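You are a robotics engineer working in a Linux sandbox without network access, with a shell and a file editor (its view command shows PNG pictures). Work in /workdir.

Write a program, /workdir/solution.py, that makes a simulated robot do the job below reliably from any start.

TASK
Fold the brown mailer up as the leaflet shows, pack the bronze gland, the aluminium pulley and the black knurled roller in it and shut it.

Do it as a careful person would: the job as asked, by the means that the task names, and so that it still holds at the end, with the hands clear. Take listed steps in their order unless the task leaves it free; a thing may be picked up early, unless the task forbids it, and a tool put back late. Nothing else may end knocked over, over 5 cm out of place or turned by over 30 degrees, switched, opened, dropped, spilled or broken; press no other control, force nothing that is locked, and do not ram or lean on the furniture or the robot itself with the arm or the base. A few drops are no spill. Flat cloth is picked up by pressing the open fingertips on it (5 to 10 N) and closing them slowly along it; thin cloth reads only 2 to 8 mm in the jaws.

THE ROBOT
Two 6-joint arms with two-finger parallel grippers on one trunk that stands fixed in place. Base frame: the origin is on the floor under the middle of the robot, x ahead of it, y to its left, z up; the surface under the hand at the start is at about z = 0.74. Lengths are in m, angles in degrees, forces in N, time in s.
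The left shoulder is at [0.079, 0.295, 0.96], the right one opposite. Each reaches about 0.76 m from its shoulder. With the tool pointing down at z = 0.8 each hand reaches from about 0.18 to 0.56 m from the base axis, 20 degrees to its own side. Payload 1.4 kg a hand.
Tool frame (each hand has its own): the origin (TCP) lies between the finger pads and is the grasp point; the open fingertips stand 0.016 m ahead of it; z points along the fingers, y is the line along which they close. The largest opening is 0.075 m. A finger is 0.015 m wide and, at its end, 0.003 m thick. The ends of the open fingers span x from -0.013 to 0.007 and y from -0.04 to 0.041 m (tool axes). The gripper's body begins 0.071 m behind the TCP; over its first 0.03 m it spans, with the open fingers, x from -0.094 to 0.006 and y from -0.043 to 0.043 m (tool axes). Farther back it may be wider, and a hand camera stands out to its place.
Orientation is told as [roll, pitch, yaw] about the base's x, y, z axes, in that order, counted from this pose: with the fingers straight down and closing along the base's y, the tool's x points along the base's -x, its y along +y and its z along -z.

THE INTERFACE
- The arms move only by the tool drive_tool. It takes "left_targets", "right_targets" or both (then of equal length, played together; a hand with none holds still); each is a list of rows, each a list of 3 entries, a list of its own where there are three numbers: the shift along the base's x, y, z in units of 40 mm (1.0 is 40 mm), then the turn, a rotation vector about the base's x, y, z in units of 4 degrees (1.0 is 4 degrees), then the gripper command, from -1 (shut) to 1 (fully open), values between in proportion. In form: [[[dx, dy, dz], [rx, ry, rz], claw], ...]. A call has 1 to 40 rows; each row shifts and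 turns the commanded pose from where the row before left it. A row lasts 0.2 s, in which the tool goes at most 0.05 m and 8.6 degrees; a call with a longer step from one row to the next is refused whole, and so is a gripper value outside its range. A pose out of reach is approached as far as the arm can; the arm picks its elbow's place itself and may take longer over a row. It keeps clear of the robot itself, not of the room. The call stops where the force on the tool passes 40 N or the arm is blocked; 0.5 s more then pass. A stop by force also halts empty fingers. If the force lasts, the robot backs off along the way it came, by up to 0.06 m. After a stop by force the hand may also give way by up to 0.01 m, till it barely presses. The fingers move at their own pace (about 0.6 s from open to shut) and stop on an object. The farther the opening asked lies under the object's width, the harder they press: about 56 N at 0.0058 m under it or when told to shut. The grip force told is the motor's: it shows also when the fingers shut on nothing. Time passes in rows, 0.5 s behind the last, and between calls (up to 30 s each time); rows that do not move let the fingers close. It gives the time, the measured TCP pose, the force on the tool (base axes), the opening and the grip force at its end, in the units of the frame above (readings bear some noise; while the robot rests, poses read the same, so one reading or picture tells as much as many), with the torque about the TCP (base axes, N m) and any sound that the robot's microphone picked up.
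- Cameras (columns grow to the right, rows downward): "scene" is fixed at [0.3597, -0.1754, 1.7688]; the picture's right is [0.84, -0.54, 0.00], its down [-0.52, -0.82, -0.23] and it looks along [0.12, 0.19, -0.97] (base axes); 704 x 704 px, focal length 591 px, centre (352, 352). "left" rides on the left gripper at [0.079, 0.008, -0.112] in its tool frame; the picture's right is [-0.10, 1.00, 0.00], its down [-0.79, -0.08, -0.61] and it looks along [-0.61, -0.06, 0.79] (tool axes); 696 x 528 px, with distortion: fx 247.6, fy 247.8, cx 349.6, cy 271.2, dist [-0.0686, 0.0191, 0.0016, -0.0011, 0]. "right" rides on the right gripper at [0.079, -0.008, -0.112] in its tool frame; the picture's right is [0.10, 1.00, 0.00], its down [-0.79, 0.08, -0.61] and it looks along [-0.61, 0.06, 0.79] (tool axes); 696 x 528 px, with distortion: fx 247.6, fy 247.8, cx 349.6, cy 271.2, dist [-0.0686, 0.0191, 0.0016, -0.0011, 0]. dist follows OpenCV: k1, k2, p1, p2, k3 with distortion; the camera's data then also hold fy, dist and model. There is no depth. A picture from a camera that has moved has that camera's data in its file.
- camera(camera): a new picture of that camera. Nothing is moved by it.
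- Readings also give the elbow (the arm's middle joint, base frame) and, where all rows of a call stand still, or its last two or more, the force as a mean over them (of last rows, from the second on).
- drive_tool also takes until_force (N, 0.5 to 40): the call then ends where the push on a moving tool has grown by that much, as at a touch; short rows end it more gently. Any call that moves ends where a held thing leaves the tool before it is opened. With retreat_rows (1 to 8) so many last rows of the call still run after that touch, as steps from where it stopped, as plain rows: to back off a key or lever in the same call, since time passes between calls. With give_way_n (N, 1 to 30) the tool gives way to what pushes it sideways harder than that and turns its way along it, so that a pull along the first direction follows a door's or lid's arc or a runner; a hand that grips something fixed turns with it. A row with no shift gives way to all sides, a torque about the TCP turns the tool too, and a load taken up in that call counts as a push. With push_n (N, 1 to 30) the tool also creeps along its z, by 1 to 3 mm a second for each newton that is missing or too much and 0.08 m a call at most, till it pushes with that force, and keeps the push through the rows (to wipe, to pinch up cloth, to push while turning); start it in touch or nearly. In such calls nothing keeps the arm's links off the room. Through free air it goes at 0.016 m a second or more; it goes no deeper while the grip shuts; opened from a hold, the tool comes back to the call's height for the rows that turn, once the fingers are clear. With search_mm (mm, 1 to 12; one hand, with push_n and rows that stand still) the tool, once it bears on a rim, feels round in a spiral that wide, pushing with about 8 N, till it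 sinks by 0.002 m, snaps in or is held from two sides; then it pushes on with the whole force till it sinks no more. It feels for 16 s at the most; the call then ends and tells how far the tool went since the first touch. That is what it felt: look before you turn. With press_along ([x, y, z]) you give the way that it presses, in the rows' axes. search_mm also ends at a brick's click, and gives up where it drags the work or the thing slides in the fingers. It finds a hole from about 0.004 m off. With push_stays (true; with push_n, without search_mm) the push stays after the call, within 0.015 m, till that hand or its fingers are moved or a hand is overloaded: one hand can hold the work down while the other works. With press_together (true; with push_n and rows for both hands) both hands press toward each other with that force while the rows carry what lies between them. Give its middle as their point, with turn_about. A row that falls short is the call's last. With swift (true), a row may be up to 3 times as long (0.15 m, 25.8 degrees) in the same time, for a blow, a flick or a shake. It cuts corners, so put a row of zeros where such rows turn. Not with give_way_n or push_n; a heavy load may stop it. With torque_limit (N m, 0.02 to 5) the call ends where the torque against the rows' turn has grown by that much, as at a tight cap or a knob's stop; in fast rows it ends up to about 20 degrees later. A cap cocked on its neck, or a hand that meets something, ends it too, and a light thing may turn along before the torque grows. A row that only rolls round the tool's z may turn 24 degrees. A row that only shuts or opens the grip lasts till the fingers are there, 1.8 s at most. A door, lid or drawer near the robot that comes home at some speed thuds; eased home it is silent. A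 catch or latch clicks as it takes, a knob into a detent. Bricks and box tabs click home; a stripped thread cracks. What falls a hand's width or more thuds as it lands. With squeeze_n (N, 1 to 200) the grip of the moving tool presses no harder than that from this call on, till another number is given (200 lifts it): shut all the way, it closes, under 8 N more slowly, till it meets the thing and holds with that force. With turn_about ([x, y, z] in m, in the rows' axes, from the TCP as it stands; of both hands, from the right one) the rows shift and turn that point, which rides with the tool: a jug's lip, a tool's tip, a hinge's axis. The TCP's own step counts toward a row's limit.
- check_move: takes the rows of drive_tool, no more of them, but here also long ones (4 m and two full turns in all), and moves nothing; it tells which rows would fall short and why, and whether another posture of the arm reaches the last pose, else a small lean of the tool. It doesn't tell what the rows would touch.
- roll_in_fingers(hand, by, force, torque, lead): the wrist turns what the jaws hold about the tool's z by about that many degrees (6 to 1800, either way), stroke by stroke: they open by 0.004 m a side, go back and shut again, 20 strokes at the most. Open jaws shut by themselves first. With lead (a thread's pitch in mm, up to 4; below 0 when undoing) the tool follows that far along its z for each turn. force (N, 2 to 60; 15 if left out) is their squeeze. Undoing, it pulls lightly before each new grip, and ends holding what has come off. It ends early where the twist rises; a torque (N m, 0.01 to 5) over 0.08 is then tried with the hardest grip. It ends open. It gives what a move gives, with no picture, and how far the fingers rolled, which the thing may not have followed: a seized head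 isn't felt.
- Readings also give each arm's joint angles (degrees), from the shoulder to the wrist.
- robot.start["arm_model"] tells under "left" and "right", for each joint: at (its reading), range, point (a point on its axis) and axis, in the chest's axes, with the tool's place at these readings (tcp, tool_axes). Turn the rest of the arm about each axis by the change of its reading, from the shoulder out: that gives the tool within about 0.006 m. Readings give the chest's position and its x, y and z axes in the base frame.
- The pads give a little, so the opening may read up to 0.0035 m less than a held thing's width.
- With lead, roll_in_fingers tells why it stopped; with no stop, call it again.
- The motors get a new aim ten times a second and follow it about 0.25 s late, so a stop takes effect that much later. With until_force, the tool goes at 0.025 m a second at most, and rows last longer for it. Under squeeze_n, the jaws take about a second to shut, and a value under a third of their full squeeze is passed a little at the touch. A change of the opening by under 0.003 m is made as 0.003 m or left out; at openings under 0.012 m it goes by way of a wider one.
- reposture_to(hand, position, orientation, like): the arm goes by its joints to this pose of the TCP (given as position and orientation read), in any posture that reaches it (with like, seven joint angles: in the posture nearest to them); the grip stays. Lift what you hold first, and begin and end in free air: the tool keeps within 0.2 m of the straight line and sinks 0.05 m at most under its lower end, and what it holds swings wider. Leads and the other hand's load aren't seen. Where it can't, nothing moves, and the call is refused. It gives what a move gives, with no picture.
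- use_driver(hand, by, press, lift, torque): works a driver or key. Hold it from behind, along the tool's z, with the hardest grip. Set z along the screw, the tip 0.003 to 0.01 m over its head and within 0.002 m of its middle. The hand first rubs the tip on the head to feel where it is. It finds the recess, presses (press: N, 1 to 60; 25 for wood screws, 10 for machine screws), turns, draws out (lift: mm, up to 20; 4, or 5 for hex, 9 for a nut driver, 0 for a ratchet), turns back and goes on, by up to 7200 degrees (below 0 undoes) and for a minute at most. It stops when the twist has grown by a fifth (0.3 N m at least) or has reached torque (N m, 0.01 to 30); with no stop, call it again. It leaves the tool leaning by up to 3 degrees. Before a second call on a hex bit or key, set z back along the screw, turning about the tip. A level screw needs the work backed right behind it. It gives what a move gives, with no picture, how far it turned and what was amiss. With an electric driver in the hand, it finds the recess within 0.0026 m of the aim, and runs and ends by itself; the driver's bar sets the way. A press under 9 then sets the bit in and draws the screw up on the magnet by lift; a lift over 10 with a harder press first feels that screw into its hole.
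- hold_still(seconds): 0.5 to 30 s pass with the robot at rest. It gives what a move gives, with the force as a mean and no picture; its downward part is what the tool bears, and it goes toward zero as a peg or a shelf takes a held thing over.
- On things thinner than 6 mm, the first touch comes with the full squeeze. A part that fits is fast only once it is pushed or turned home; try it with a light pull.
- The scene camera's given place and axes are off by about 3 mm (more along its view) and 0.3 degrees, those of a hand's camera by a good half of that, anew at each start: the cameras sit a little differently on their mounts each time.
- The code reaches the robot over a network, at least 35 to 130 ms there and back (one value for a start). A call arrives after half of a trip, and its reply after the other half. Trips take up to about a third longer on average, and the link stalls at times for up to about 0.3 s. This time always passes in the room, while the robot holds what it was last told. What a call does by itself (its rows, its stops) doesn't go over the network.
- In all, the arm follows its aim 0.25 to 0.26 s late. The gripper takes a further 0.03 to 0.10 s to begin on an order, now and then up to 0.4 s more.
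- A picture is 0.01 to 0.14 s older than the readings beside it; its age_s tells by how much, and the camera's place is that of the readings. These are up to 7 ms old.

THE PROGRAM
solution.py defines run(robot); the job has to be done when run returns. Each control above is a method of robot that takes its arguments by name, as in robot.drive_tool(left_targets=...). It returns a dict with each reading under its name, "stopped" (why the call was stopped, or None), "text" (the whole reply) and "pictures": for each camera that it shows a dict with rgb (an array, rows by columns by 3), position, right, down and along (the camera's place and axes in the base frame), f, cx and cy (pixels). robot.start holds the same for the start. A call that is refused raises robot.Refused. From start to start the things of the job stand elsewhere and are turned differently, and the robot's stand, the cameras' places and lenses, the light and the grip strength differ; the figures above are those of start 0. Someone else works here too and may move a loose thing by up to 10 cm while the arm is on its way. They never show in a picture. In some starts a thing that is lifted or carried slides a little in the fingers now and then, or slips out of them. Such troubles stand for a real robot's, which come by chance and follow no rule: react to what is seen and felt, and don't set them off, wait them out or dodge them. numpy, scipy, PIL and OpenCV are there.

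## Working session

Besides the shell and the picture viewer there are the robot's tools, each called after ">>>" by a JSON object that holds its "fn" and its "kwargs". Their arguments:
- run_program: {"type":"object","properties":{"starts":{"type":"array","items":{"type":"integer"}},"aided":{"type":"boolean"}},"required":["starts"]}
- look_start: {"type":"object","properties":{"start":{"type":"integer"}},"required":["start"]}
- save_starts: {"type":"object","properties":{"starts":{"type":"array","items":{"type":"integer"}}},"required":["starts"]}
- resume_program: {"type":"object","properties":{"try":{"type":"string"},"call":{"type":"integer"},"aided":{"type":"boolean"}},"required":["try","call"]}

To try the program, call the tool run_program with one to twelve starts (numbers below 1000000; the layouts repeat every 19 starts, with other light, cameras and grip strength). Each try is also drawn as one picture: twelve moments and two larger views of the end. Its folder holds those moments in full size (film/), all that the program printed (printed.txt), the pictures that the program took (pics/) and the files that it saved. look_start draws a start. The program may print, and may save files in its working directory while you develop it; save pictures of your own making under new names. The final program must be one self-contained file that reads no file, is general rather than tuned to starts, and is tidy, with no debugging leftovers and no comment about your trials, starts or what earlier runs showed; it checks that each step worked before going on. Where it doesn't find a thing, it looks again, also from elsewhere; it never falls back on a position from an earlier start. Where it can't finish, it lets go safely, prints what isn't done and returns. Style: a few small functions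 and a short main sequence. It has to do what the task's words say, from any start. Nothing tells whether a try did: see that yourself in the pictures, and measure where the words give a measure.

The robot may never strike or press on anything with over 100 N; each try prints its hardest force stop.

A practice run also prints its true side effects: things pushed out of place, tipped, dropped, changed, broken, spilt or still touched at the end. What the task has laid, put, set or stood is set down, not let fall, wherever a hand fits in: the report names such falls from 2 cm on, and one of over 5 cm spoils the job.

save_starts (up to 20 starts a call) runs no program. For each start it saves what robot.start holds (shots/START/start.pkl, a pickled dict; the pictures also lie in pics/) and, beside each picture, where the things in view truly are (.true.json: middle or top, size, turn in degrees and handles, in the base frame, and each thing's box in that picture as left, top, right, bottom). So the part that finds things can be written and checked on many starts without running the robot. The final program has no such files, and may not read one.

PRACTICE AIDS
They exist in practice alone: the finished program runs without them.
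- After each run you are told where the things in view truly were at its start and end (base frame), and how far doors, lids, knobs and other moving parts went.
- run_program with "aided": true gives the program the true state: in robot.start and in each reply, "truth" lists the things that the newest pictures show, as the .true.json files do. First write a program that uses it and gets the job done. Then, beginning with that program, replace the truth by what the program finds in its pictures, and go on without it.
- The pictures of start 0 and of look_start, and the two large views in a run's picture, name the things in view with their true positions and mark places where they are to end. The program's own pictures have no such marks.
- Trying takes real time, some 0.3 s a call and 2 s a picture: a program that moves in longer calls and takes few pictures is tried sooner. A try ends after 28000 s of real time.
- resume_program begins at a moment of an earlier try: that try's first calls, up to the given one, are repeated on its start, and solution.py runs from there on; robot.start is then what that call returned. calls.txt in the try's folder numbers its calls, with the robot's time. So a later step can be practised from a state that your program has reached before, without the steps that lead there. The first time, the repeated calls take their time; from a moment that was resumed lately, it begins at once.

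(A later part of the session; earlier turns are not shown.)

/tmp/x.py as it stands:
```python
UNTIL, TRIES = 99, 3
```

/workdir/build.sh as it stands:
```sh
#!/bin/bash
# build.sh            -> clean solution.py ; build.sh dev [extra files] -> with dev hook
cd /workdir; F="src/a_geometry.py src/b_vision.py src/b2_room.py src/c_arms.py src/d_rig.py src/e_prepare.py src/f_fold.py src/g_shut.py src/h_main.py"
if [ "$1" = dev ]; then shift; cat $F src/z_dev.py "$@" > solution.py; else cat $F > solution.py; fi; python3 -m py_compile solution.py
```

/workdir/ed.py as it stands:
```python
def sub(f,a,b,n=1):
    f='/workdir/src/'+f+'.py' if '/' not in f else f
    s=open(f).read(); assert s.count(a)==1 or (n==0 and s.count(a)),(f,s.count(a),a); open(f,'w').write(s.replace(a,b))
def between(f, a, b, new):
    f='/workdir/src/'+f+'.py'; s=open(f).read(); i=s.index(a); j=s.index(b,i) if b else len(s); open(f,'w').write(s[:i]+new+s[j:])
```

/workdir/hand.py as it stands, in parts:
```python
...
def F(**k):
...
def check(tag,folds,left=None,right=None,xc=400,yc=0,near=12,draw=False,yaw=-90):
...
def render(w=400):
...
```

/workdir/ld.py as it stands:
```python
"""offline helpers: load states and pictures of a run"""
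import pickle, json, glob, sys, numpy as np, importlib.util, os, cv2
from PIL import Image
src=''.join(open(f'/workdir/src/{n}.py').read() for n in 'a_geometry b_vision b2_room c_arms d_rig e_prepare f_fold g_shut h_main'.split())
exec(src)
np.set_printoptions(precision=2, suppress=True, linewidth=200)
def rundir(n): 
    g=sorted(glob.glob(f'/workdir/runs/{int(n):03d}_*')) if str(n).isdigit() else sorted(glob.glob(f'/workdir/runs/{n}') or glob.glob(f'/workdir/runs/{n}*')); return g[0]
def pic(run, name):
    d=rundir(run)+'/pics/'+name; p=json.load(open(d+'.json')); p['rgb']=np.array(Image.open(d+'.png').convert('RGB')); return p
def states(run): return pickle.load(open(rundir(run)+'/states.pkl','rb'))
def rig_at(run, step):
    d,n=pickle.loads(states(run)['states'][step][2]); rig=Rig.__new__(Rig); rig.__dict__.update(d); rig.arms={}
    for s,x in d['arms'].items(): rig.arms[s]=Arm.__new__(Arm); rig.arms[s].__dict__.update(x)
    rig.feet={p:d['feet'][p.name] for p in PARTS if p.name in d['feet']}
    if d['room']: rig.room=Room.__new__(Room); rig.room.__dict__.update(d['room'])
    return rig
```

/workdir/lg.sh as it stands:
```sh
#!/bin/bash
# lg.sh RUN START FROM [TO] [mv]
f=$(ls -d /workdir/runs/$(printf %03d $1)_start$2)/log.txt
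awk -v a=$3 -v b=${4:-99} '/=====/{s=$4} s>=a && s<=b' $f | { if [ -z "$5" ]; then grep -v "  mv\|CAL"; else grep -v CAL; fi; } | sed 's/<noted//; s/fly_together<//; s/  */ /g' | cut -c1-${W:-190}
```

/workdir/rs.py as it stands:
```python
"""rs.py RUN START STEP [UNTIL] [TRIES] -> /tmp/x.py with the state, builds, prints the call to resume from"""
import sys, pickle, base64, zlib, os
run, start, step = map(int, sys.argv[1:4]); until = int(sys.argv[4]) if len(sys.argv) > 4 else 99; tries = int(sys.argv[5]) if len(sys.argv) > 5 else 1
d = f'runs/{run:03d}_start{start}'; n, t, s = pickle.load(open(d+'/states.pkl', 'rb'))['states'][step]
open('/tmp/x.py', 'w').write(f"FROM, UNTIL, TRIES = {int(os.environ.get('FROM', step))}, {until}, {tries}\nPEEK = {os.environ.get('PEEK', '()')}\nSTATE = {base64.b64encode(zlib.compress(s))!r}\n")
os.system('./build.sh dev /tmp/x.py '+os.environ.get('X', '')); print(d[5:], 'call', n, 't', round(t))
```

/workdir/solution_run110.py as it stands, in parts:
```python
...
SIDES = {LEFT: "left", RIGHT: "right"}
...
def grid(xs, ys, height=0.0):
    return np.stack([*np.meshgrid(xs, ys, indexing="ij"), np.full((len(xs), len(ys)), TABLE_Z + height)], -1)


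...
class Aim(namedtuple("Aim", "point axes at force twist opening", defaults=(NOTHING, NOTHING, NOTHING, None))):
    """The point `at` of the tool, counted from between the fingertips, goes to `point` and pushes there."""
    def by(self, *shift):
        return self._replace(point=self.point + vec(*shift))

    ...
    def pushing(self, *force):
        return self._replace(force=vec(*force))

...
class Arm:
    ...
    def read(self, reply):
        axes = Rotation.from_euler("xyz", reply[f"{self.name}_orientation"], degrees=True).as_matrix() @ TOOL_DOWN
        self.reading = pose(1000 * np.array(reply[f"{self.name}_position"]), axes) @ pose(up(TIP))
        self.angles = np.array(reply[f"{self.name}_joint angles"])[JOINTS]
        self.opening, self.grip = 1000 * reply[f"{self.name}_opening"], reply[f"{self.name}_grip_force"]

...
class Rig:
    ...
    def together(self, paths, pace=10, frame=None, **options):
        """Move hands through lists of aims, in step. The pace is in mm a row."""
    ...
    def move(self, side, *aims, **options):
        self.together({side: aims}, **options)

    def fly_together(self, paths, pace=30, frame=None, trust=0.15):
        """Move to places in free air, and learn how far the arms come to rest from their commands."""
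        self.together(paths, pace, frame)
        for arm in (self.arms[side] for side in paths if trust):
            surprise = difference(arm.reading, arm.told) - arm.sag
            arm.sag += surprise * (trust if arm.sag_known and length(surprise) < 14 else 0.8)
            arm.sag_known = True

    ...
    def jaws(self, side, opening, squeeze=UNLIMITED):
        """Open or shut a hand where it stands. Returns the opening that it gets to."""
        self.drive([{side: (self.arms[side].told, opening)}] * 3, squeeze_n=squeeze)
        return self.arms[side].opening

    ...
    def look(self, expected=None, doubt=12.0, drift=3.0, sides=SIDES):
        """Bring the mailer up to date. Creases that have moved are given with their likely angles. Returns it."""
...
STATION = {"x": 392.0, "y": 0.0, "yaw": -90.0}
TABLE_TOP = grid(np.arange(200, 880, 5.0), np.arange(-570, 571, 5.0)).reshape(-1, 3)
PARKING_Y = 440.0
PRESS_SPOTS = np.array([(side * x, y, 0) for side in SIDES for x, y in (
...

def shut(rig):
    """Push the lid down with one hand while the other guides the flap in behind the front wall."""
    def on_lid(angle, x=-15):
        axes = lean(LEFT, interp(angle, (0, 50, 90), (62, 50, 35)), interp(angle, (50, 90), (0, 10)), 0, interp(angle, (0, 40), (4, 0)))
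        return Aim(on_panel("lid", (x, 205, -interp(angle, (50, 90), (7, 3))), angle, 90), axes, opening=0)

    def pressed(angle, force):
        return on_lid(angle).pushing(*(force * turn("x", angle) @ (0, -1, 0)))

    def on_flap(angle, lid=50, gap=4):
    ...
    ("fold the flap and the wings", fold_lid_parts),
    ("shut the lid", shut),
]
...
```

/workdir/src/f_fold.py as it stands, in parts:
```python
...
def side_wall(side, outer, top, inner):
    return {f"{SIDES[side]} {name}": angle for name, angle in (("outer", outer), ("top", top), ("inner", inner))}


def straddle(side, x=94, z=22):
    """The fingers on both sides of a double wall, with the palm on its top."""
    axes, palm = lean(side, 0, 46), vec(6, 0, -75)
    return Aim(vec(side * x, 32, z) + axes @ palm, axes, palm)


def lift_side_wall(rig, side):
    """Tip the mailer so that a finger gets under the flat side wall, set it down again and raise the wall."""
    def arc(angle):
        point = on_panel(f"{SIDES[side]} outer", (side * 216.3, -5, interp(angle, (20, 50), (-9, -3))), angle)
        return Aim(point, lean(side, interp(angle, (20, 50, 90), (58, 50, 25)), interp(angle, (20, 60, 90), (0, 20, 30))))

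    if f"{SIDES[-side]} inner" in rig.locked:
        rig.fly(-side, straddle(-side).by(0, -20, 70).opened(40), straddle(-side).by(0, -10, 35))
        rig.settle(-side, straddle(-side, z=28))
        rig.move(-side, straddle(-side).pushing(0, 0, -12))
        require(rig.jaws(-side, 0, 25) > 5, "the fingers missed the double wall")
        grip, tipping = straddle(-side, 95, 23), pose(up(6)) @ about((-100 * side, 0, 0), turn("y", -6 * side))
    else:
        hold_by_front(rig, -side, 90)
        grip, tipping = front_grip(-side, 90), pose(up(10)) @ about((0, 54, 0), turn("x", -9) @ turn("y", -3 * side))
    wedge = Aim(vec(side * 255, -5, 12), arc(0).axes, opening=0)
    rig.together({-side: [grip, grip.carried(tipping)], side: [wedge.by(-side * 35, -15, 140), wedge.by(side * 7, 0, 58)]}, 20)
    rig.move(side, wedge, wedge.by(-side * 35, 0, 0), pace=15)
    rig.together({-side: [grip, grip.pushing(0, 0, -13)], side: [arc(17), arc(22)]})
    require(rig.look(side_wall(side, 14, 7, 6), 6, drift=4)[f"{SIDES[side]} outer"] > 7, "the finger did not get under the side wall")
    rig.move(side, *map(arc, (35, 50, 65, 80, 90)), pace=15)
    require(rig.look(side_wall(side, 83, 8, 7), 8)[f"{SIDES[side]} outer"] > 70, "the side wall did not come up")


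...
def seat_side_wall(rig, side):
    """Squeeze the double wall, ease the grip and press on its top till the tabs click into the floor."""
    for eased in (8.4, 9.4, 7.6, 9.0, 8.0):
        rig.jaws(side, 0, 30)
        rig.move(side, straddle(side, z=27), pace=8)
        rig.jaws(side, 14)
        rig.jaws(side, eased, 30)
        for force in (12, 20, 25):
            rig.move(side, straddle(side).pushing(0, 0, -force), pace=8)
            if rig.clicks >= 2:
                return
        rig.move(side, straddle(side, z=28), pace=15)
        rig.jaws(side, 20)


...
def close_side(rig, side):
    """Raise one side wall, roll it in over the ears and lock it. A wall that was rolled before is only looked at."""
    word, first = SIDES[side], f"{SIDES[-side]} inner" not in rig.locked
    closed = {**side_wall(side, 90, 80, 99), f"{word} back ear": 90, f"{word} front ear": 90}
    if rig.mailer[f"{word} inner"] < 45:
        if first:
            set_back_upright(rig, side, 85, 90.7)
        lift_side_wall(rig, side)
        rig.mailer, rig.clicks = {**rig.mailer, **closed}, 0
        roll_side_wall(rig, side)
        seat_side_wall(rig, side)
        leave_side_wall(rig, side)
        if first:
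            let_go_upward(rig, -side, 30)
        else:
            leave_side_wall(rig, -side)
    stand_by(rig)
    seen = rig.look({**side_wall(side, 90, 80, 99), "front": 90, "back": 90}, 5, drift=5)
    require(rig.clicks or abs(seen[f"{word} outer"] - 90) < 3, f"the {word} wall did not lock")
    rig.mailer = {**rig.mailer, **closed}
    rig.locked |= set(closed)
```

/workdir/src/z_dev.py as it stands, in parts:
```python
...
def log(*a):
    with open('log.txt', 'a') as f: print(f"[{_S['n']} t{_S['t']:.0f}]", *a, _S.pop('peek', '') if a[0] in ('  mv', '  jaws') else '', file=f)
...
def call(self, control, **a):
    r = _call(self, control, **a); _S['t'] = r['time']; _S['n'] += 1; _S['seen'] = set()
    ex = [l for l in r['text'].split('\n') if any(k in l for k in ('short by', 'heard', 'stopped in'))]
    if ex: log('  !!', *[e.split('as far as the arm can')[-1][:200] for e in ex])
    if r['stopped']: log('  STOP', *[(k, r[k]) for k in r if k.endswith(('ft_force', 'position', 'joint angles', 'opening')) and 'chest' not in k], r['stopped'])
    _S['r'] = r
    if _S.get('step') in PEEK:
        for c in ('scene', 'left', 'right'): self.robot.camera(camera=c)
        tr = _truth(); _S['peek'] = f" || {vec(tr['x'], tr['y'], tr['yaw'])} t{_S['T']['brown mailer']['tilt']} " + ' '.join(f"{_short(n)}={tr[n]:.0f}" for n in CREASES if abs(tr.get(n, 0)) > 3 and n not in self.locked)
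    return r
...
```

```bash
cd /workdir && cat > /tmp/w1.py <<'E'
import sys; sys.path.insert(0,'/workdir')
import hand as H
ns={}; exec(open('/workdir/ld.py').read(),ns)
lean,on_panel,vec,np=ns['lean'],ns['on_panel'],ns['vec'],ns['np']
f=H.F(F=90,B=90,e=90,o=90,t=90,i=90,L=24,Fl=75,w=96)
for back,swing,Y,depth in ((62,-20,180,12),(58,-20,175,12),(62,-30,175,14),(66,-25,178,12),(55,-25,172,12)):
  for xc,lid,fl in ((405,24,75),(390,30,85)):
    f=H.F(F=90,B=90,e=90,o=90,t=90,i=90,L=lid,Fl=fl,w=96)
    P={}
    for side,w in ((-1,'left'),(1,'right')):
        R=lean(side,0,back,90,-swing) if 0 else ns['turn']('z',-side*swing)@lean(side,0,back,90)
        p=on_panel(f'{w} wing',(side*144,Y,1.5),96,lid,90)-R@vec(6,0,-depth)
        P[w]=(p,R,0)
    H.check(f'{back} {swing} {Y} lid{lid} {P["right"][0].round()} z{P["right"][1][:,2].round(2)}',f,right=P['right'],xc=xc,draw=(back,swing,xc)==(62,-20,405))
    if xc==405: H.check('   both',f,left=P['left'],right=P['right'],xc=xc,near=-9)
H.render(520)
E
python3 /tmp/w1.py
```

```text
62 -20 180 lid24 [ 70. -14.  94.] z[-0.3   0.83 -0.47] R: rw/f1-=-2 plate/fore=-24
   both L: plate/fore=-27 | R: plate/fore=-24 | hands body-body=2
62 -20 180 lid30 [ 70. -17.  86.] z[-0.3   0.83 -0.47] R: flap/f2-=8 rw/f1-=-2 plate/fore=-31
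58 -20 175 lid24 [ 70. -13.  88.] z[-0.29  0.8  -0.53] R: flap/f4-=9 rw/f1-=-2 plate/fore=-25
   both L: plate/fore=-25 | R: plate/fore=-25 | hands body-body=-0
58 -20 175 lid30 [ 70. -15.  81.] z[-0.29  0.8  -0.53] R: flap/f3-=5 rw/f1-=-2 plate/fore=-31
62 -30 175 lid24 [ 68. -12.  88.] z[-0.44  0.76 -0.47] R: rw/f1-=-2 plate/fore=-15
   both L: plate/fore=-17 | R: plate/fore=-15 | hands body-f3-=15
62 -30 175 lid30 [ 68. -15.  80.] z[-0.44  0.76 -0.47] R: flap/f3-=10 rw/f1-=-3 plate/j4=-25
66 -25 178 lid24 [ 69. -14.  93.] z[-0.39  0.83 -0.41] R: rw/f1-=-2 plate/j4=-19
   both L: plate/fore=-18 | R: plate/j4=-19 | hands body-f3-=11
66 -25 178 lid30 [ 69. -17.  85.] z[-0.39  0.83 -0.41] R: rw/f1-=-2 plate/j4=-33
55 -25 172 lid24 [ 70. -12.  85.] z[-0.35  0.74 -0.57] R: flap/f4-=8 rw/f1-=-2 plate/fore=-23
   both L: plate/fore=-22 | R: plate/fore=-23 | hands f4+-f3-=6
55 -25 172 lid30 [ 70. -15.  77.] z[-0.35  0.74 -0.57] R: flap/f3-=3 rt/f1+=11 ri/f1+=11 rw/f1-=-3 plate/fore=-27
```

View /workdir/v/a.png

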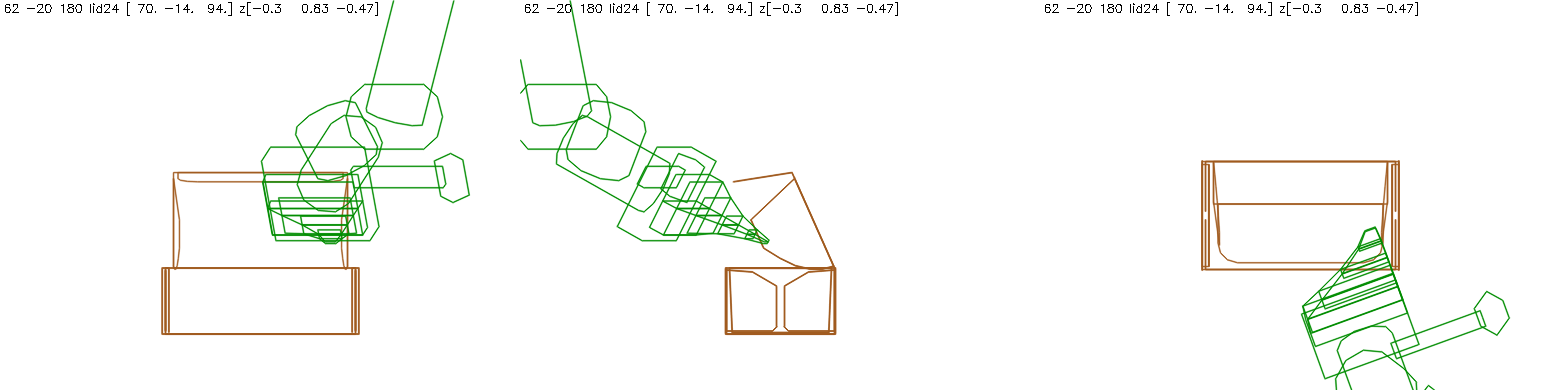

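```bash
cd /workdir && sed -i 's/for back,swing,Y,depth in .*/for back,swing,Y,depth in ((62,-45,178,14),(55,-45,178,14),(50,-45,178,14),(50,-40,176,14),(58,-55,178,16),(45,-40,176,14)):/; s/for xc,lid,fl in .*/for xc,lid,fl in ((405,24,75),(392,28,82)):/' /tmp/w1.py && python3 /tmp/w1.py; grep -h "LOOK crease_lid" runs/113*/log.txt | cut -d' ' -f4-40 | sed 's/  */ /g' | cut -c1-150
```

```text
62 -45 178 lid24 [ 67. -17.  91.] z[-0.62  0.62 -0.47] R: rw/f1-=-3 plate/fore=-6
   both L: plate/j4=-5 | R: plate/fore=-6
62 -45 178 lid28 [ 67. -19.  86.] z[-0.62  0.62 -0.47] R: rw/f1-=-3 plate/j4=-14
55 -45 178 lid24 [ 67. -17.  89.] z[-0.58  0.58 -0.57] R: rw/f1-=-3 plate/fore=-5
   both L: plate/fore=-4 | R: plate/fore=-5
55 -45 178 lid28 [ 67. -19.  84.] z[-0.58  0.58 -0.57] R: flap/f3-=11 rw/f1-=-3 plate/fore=-10
50 -45 178 lid24 [ 68. -18.  88.] z[-0.54  0.54 -0.64] R: flap/f4-=9 rw/f1-=-4 plate/fore=-5
   both L: plate/fore=-4 | R: plate/fore=-5
50 -45 178 lid28 [ 68. -20.  83.] z[-0.54  0.54 -0.64] R: flap/f3-=6 rw/f1-=-4 plate/fore=-9
50 -40 176 lid24 [ 68. -16.  87.] z[-0.49  0.59 -0.64] R: flap/f4-=7 rw/f1-=-3 plate/fore=-7
   both L: plate/fore=-7 | R: plate/fore=-7
50 -40 176 lid28 [ 68. -18.  81.] z[-0.49  0.59 -0.64] R: flap/f3-=4 rw/f1-=-4 plate/fore=-13
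58 -55 178 lid24 [ 65. -18.  89.] z[-0.69  0.49 -0.53] R: rw/f1-=-3 plate/fore=4
   both L: plate/fore=4 | R: plate/fore=4
58 -55 178 lid28 [ 65. -20.  84.] z[-0.69  0.49 -0.53] R: rw/f1-=-4 plate/j4=-1
45 -40 176 lid24 [ 69. -17.  86.] z[-0.45  0.54 -0.71] R: flap/f3-=3 rw/f1-=-4 plate/fore=-4
   both L: plate/fore=-5 | R: plate/fore=-4
45 -40 176 lid28 [ 69. -18.  81.] z[-0.45  0.54 -0.71] R: flap/f3-=-0 rw/f1-=-5 plate/fore=-11
crease_lid<fold_lid_parts [412.2 10.5 -90.2] [-0.8 -3.5 -0.2] sh0.87 F=90 B=91 Lid=19 Fl=77(75) lw=102 rt=80(87) ri=99(92) rw=104 
crease_lid<fold_lid_parts [408.5 -1.4 -92.2] [-2.5 1.6 -0.2] sh0.89 F=91 B=90 Lid=21 Fl=79 lw=101(103) rt=80(90) ri=99(90) rw=103 
crease_lid<fold_lid_parts [411.7 -0.6 -90.9] [1.7 8.4 0.1] sh0.88 F=90 B=91 Lid=19 Fl=77 lw=102 rt=80(90) ri=99(89) rw=103 
crease_lid<fold_lid_parts [415.2 4.4 -89.3] [ 1.2 -5.6 -0.3] sh0.89 F=90 B=91 Lid=19 Fl=80(78) lw=102 rt=80(90) ri=99(89) rw=104 
crease_lid<fold_lid_parts [410.3 8.6 -88. ] [-1.7 -0.4 -0. ] sh0.88 F=91(90) B=90 Lid=20 Fl=79 lw=103 rt=80(90) ri=99(89) rw=102(104) 
crease_lid<fold_lid_parts [402.2 12.3 -88.1] [ 1.2 -3.7 -0.1] sh0.89 F=90 B=90 Lid=20 Fl=76 lw=102 rt=80(90) ri=99(90) rw=104 
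crease_lid<fold_lid_parts [419.1 -18.9 -93.8] [ 3.1 -3.9 0.2] sh0.89 F=88 B=91 Lid=19 Fl=75 lw=101(103) rt=80(90) ri=99(90) rw=104 
crease_lid<fold_lid_parts [413. -0.5 -92.8] [-2. 7.5 0.2] sh0.86 F=90 B=91 Lid=19 Fl=79(78) lw=101(103) rt=80(89) ri=99(90) rw=104 
crease_lid<fold_lid_parts [413.6 2.9 -90.8] [-0.4 -6.1 0.2] sh0.88 F=90 B=91 Lid=18(20) Fl=80(77) lw=102(103) rt=80(90) ri=99(90) rw=102 
crease_lid<fold_lid_parts [402.1 9.3 -88.6] [-3.9 4.3 -0.6] sh0.89 F=91 B=91 Lid=19 Fl=77 lw=103 rt=80(90) ri=99(90) rw=104 
crease_lid<fold_lid_parts [405.2 2.3 -91.8] [-3.8 -1.7 -0.8] sh0.89 F=90 B=91 Lid=19 Fl=78 lw=103 rt=80(90) ri=99(89) rw=104 
crease_lid<fold_lid_parts [404.6 -0. -92. ] [ 2.6 -0. -0. ] sh0.87 F=90 B=91 Lid=19 Fl=77 lw=101(103) rt=80(89) ri=99(90) rw=104 Traceback (most recent call last):
  File "/tmp/w1.py", line 16, in <module>
    H.render(520)
    ~~~~~~~~^^^^^
  File "/workdir/hand.py", line 92, in render
    cv2.imwrite('/workdir/v/a.png',np.vstack(rows))
                                   ~~~~~~~~~^^^^^^
    return _nx.concatenate(arrs, 0, dtype=dtype, casting=casting)
           ~~~~~~~~~~~~~~~^^^^^^^^^^^^^^^^^^^^^^^^^^^^^^^^^^^^^^^
ValueError: need at least one array to concatenate
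```

```bash
cd /workdir && python3 - <<'E'
from ed import *
sub('g_shut','''def shut(rig):
''','''def square_wings(rig):
    """Ease the wings, which were folded too far, back out till they stand nearly square to the lid."""
    def arc(side, angle):
        point = on_panel(wings[side], (side * 144, 178, 4), angle, rig.mailer["lid"], 90)
        return Aim(point, lean(side, 0, 58, 90, -50), (6, 0, -14), opening=0)

    wings, aims = {side: f"{word} wing" for side, word in SIDES.items()}, dict.fromkeys(SIDES, 95.0)
    way_in = {side: [arc(side, 118).by(side * 65, -65, 30), arc(side, 118).by(0, -28, 5), arc(side, 118)] for side in SIDES}
    rig.fly_together(way_in, 20, trust=0.6)
    for _ in range(3):
        sides = [side for side in SIDES if rig.mailer[wings[side]] > 97.5]
        if sides:
            rig.together({side: [arc(side, aims[side])] for side in sides}, 6)
            rig.together({side: [arc(side, 118)] for side in sides}, 12)
            seen = rig.look({wings[side]: 96 for side in sides}, 5)
            aims = {side: aims[side] + 0.7 * (95 - seen[wings[side]]) for side in sides}
    rig.fly_together({side: way_in[side][::-1] for side in SIDES}, 20)


def shut(rig):
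''')
sub('h_main','''    ("shut the lid", shut),''','''    ("set the wings square", square_wings),
    ("shut the lid", shut),''')
sub('z_dev',"abs(tr.get(n, 0)) > 3 and n not in self.locked)","abs(tr.get(n, 0)) > 3 and (n not in self.locked or 'top' in n or 'inner' in n))")
sub('e_prepare','''TABLE_TOP = grid(np.arange(200, 880, 5.0), np.arange(-570, 571, 5.0)).reshape(-1, 3)
''','''TABLE_TOP = np.array([cell for row in grid(np.arange(200, 820, 5.0), np.arange(-570, 571, 5.0)) for cell in row
                      if np.hypot(cell[0] - 60, abs(cell[1]) - 300) < 755])
''')
E
cat > /tmp/p1.py <<'E'
_seat = seat_side_wall
def seat_side_wall(rig, side):
    _seat(rig, side); log('SEATED')
    rig.move(side, straddle(side).pushing(0, 0, -22), pace=8)
    rig.move(side, straddle(side, z=27), pace=15)
    rig.jaws(side, 14)
    rig.move(side, straddle(side).pushing(0, 0, -20), pace=8)
    rig.move(side, straddle(side).pushing(0, 0, -10), pace=8)
    rig.jaws(side, 0, 25)
E
PEEK="(14,)" X=/tmp/p1.py python3 rs.py 113 310 14 14 1
```

```text
113_start310 call 431 t 623
```

>>> {"fn": "resume_program", "kwargs": {"try": "113_start310", "call": 431, "aided": true}}

```text
start 310: the program ran to its end; ended at 704 s after 153 calls; force stops 0; side effects: none; picture: runs/114_start310/film.png
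truly, at the start (base frame, m): brown mailer middle [0.525, 0.049, 0.741], turned 106.0 degrees; bronze gland middle [0.621, 0.323, 0.748], turned -28.0 degrees; brown mailer inside top [0.521, 0.048, 0.743], turned 106.0 degrees; aluminium pulley middle [0.325, 0.307, 0.748], turned -28.0 degrees; black knurled roller middle [0.372, -0.167, 0.748], turned 91.0 degrees; brown mailer tuck flap middle [0.281, -0.022, 0.741], turned to -0.0 degrees (shut 90.0, open 0.0); brown mailer left lid wing middle [0.39, -0.106, 0.741], turned to 0.0 degrees (shut 90.0, open 0.0); brown mailer lid middle [0.359, 0.001, 0.741], turned to -0.0 degrees (shut 90.0, open 0.0); brown mailer right back ear middle [0.409, 0.139, 0.741], turned to 0.0 degrees (shut 90.0, open 0.0); brown mailer right lid wing middle [0.328, 0.108, 0.741], turned to 0.0 degrees (shut 90.0, open 0.0); brown mailer right inner wall middle [0.468, 0.244, 0.741], turned to 0.0 degrees (shut 90.0, open 0.0); brown mailer right wall top middle [0.478, 0.21, 0.741], turned to 0.0 degrees (shut 90.0, open 0.0); brown mailer right outer wall middle [0.488, 0.175, 0.741], turned to -0.0 degrees (shut 90.0, open 0.0); brown mailer left back ear middle [0.476, -0.089, 0.741], turned to 0.0 degrees (shut 90.0, open 0.0); brown mailer back wall middle [0.441, 0.025, 0.741], turned to -0.0 degrees (shut 90.0, open 0.0); brown mailer right front ear middle [0.574, 0.187, 0.741], turned to -0.0 degrees (shut 90.0, open 0.0)
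truly, at the end (base frame, m): brown mailer middle [0.406, 0.008, 0.741], turned -90.0 degrees; bronze gland middle [0.384, 0.437, 0.748], turned -7.0 degrees; brown mailer inside top [0.41, 0.008, 0.743], turned -90.0 degrees; aluminium pulley middle [0.478, 0.444, 0.748], turned -10.0 degrees; black knurled roller middle [0.392, -0.434, 0.748], turned 45.0 degrees; brown mailer left lid wing middle [0.46, 0.119, 0.86], turned to -4.0 degrees (shut 90.0, open 0.0); brown mailer right lid wing middle [0.46, -0.103, 0.86], turned to 0.0 degrees (shut 90.0, open 0.0); brown mailer left wall top middle [0.406, 0.103, 0.808], turned to 90.1 degrees (shut 90.0, open 0.0); brown mailer right wall top middle [0.407, -0.087, 0.807], turned to 90.4 degrees (shut 90.0, open 0.0); brown mailer left outer wall middle [0.406, 0.106, 0.775], turned to 89.6 degrees (shut 90.0, open 0.0); brown mailer right outer wall middle [0.407, -0.091, 0.775], turned to 89.6 degrees (shut 90.0, open 0.0); brown mailer left inner wall middle [0.406, 0.099, 0.775], turned to 89.3 degrees (shut 90.0, open 0.0); brown mailer right inner wall middle [0.407, -0.084, 0.775], turned to 88.9 degrees (shut 90.0, open 0.0); brown mailer tuck flap middle [0.45, 0.008, 0.94], turned to 17.8 degrees (shut 90.0, open 0.0); brown mailer lid middle [0.459, 0.008, 0.86], turned to 0.2 degrees (shut 90.0, open 0.0); brown mailer front wall middle [0.352, 0.007, 0.774], turned to 89.3 degrees (shut 90.0, open 0.0)
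truly, parts that move: brown mailer tuck flap turns from 90 (shut) to 0 (open) degrees: -0 at the start, -0 to 49.8 on the way, 17.8 at the end; brown mailer left lid wing turns from 90 (shut) to 0 (open) degrees: 0 at the start, -4 to 0.1 on the way, -4 at the end; brown mailer lid turns from 90 (shut) to 0 (open) degrees: -0 at the start, -5.1 to 6.7 on the way, 0.2 at the end; brown mailer right back ear turns from 90 (shut) to 0 (open) degrees: 0 at the start, -71.4 to 168.7 on the way, 89.5 at the end; brown mailer right lid wing turns from 90 (shut) to 0 (open) degrees: 0 at the start, 0 to 0.1 on the way, 0 at the end; brown mailer right inner wall turns from 90 (shut) to 0 (open) degrees: 0 at the start, 0 to 110.9 on the way, 88.9 at the end; brown mailer right wall top turns from 90 (shut) to 0 (open) degrees: 0 at the start, -0.3 to 98.9 on the way, 90.4 at the end; brown mailer right outer wall turns from 90 (shut) to 0 (open) degrees: -0 at the start, -0 to 90.5 on the way, 89.6 at the end
ALL DONE
t 704
```

```bash
cd /workdir && W=260 ./lg.sh 114 310 14 14 mv | sed 's/ a\[[^]]*\]//; s/|| \[[^]]*\]/||/; s/ Fl=[0-9]*//; s/ lw=[-0-9]*//; s/ [lr][bf]e=[0-9]*//g' | grep -v "STOP" | awk 'NR>4 && NR<12 || NR>22' | cut -c1-170
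```

```text
[447 t633] jaws r 0 -> 9.7 30.1 || t0 F=89 B=88 rt=92 ri=89
[451 t636] mv lift_side_wall<close_side r [102.4 -26.1 76.9] e[ 0.4 -2.5 -5.1] l [-262. -5. 70.] e[ 1.5 -0.9 2.3] || t4 F=89 B=88 rt=92 ri=89
[455 t638] mv move<lift_side_wall l [-220. -5. 12.] e[-4. 0.3 -1.1] || t4 F=89 B=88 rt=92 ri=89
[459 t641] mv lift_side_wall<close_side r [ 95. -26.1 70.8] e[ 3.7 -4.3 -5.4] F[ 0. 0. -13.] l [-210.9 -5. 37.7] e[-5.1 0.3 -4.9] || t1 F=89 B=89 lo=11 lt=6 li=6 rt=92 ri
[466 t643] LOOK lift_side_wall<close_side [403.6 2. -89.5] [-1.4 -6. 0.5] tilt1 sh0.86 F=89 B=90 lo=9(11) lt=12(6) li=7 rt=80(92) ri=99(89) 
[470 t647] mv move<lift_side_wall l [-101.3 -5. 119.5] e[-6.1 1.3 -3. ] || t1 lo=82 lt=7 li=6 rt=92 ri=89
[477 t649] LOOK lift_side_wall<close_side [406.1 1. -89.5] [ 1.1 -7. 0.5] tilt1 sh0.89 F=88 B=90 lo=83 lt=6 li=9(6)(-4) rt=80(92) ri=99(89) rw=-3(0) 
[522 t675] !! heard: click, click 
[525 t675] mv move<seat_side_wall l [-94. -26.1 69.8] e[-1.1 -3. -0.9] F[ 0. 0. -12.] || t0 F=89 B=90 lo=90 lt=80 li=100 rt=92 ri=89
[525 t675] SEATED 
[529 t677] mv move<seat_side_wall l [-94. -26.1 69.8] e[-1.7 -4.7 -5.6] F[ 0. 0. -22.] || t0 F=89 B=90 lo=90 lt=80 rt=92 ri=89
[533 t680] mv move<seat_side_wall l [-94. -26.1 74.8] e[-2.1 -2.1 -6. ] || t0 F=89 B=90 lo=90 lt=80 rt=92 ri=89
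[537 t682] jaws l 14 -> 14.3 0.1 || t0 F=89 B=90 lo=90 lt=80 rt=92 ri=89
[541 t685] mv move<seat_side_wall l [-94. -26.1 69.8] e[-3.4 -7.3 -6.6] F[ 0. 0. -20.] || t0 F=89 B=90 lo=90 lt=91 rt=92 ri=89
[545 t688] mv move<seat_side_wall l [-94. -26.1 69.8] e[-3. -5.3 -4.5] F[ 0. 0. -10.] || t0 F=89 B=90 lo=90 lt=91 rt=92 ri=89
[549 t689] jaws l 0 -> 8.8 39.3 || t0 F=89 B=90 lo=90 lt=91 rt=92 ri=89
[553 t691] mv move<leave_side_wall l [-94. -26.1 74.8] e[-2.5 -3.5 -7.5] || t0 F=89 B=90 lo=90 lt=91 rt=92 ri=89
[557 t693] jaws l 50 -> 49.5 0.2 || t0 F=89 B=90 lo=90 lt=90 rt=92 ri=89
[561 t694] mv fly l [-94. -46.1 147.8] e[-2.1 0.4 -3.2] || t0 F=89 B=90 lo=90 lt=90 li=89 rt=92 ri=89
[565 t696] mv move<leave_side_wall r [ 94. -26.1 74.8] e[ 0.8 -3.5 -6.9] || t1 B=90 lo=90 lt=90 li=89 rt=92 ri=89
[569 t698] jaws r 50 -> 49.5 0.0 || t0 B=90 lo=90 lt=90 li=89 rt=90 ri=89
[573 t700] mv fly r [ 94. -46.1 147.8] e[ 0.5 -0.9 -1.9] || t0 B=90 lo=90 lt=90 li=89 rt=90 ri=89
[577 t702] mv stand_by l [-235. -20. 160.] e[ 0.3 2.2 -0.8] r [235. -20. 160.] e[-1.5 -1.5 -1.7] || t0 F=89 lo=90 lt=90 li=89 rt=90 ri=89
[584 t704] LOOK close_side [407.8 1.8 -89.5] [ 1.8 -6.2 0.5] sh0.89 F=88 B=91 lo=91 lt=75(90) li=102(89) rt=80(90) ri=99(89) 
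[584 t704] END 
```

```bash
cd /workdir && python3 - <<'E'
from ed import *
sub('f_fold','''    """Squeeze the double wall, ease the grip and press on its top till the tabs click into the floor."""
''','''    """Squeeze the double wall, ease the grip and press on its top till the tabs click into the floor, then home."""
''')
sub('f_fold','''            if rig.clicks >= 2:
                return
''','''            if rig.clicks >= 2:
                rig.jaws(side, 14)
                rig.move(side, straddle(side).pushing(0, 0, -20), pace=8)
                return
''')
sub('f_fold','closed = {**side_wall(side, 90, 80, 99), f"{word} back ear"','closed = {**side_wall(side, 90, 90, 90), f"{word} back ear"')
sub('f_fold','seen = rig.look({**side_wall(side, 90, 80, 99), "front"','seen = rig.look({**side_wall(side, 90, 90, 90), "front"')
sub('f_fold','rig.move(-side, straddle(-side).pushing(0, 0, -12))','rig.move(-side, straddle(-side).pushing(0, 0, -7))')
E
grep -l "held thing left" runs/113*/log.txt | wc -l; for d in runs/113*; do echo $d $(awk '/=====/{s=$4} /held thing left/ && /!!/ && (s<5||s>14){printf s" "}' $d/log.txt); done | tr '\n' ';'
PEEK="(19,)" python3 rs.py 113 310 19 20 1
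```

```text
11
runs/113_start300;runs/113_start304;runs/113_start305;runs/113_start310;runs/113_start311;runs/113_start312;runs/113_start313 15;runs/113_start314;runs/113_start315;runs/113_start316;runs/113_start317 17;runs/113_start318 15;113_start310 call 624 t 910
```

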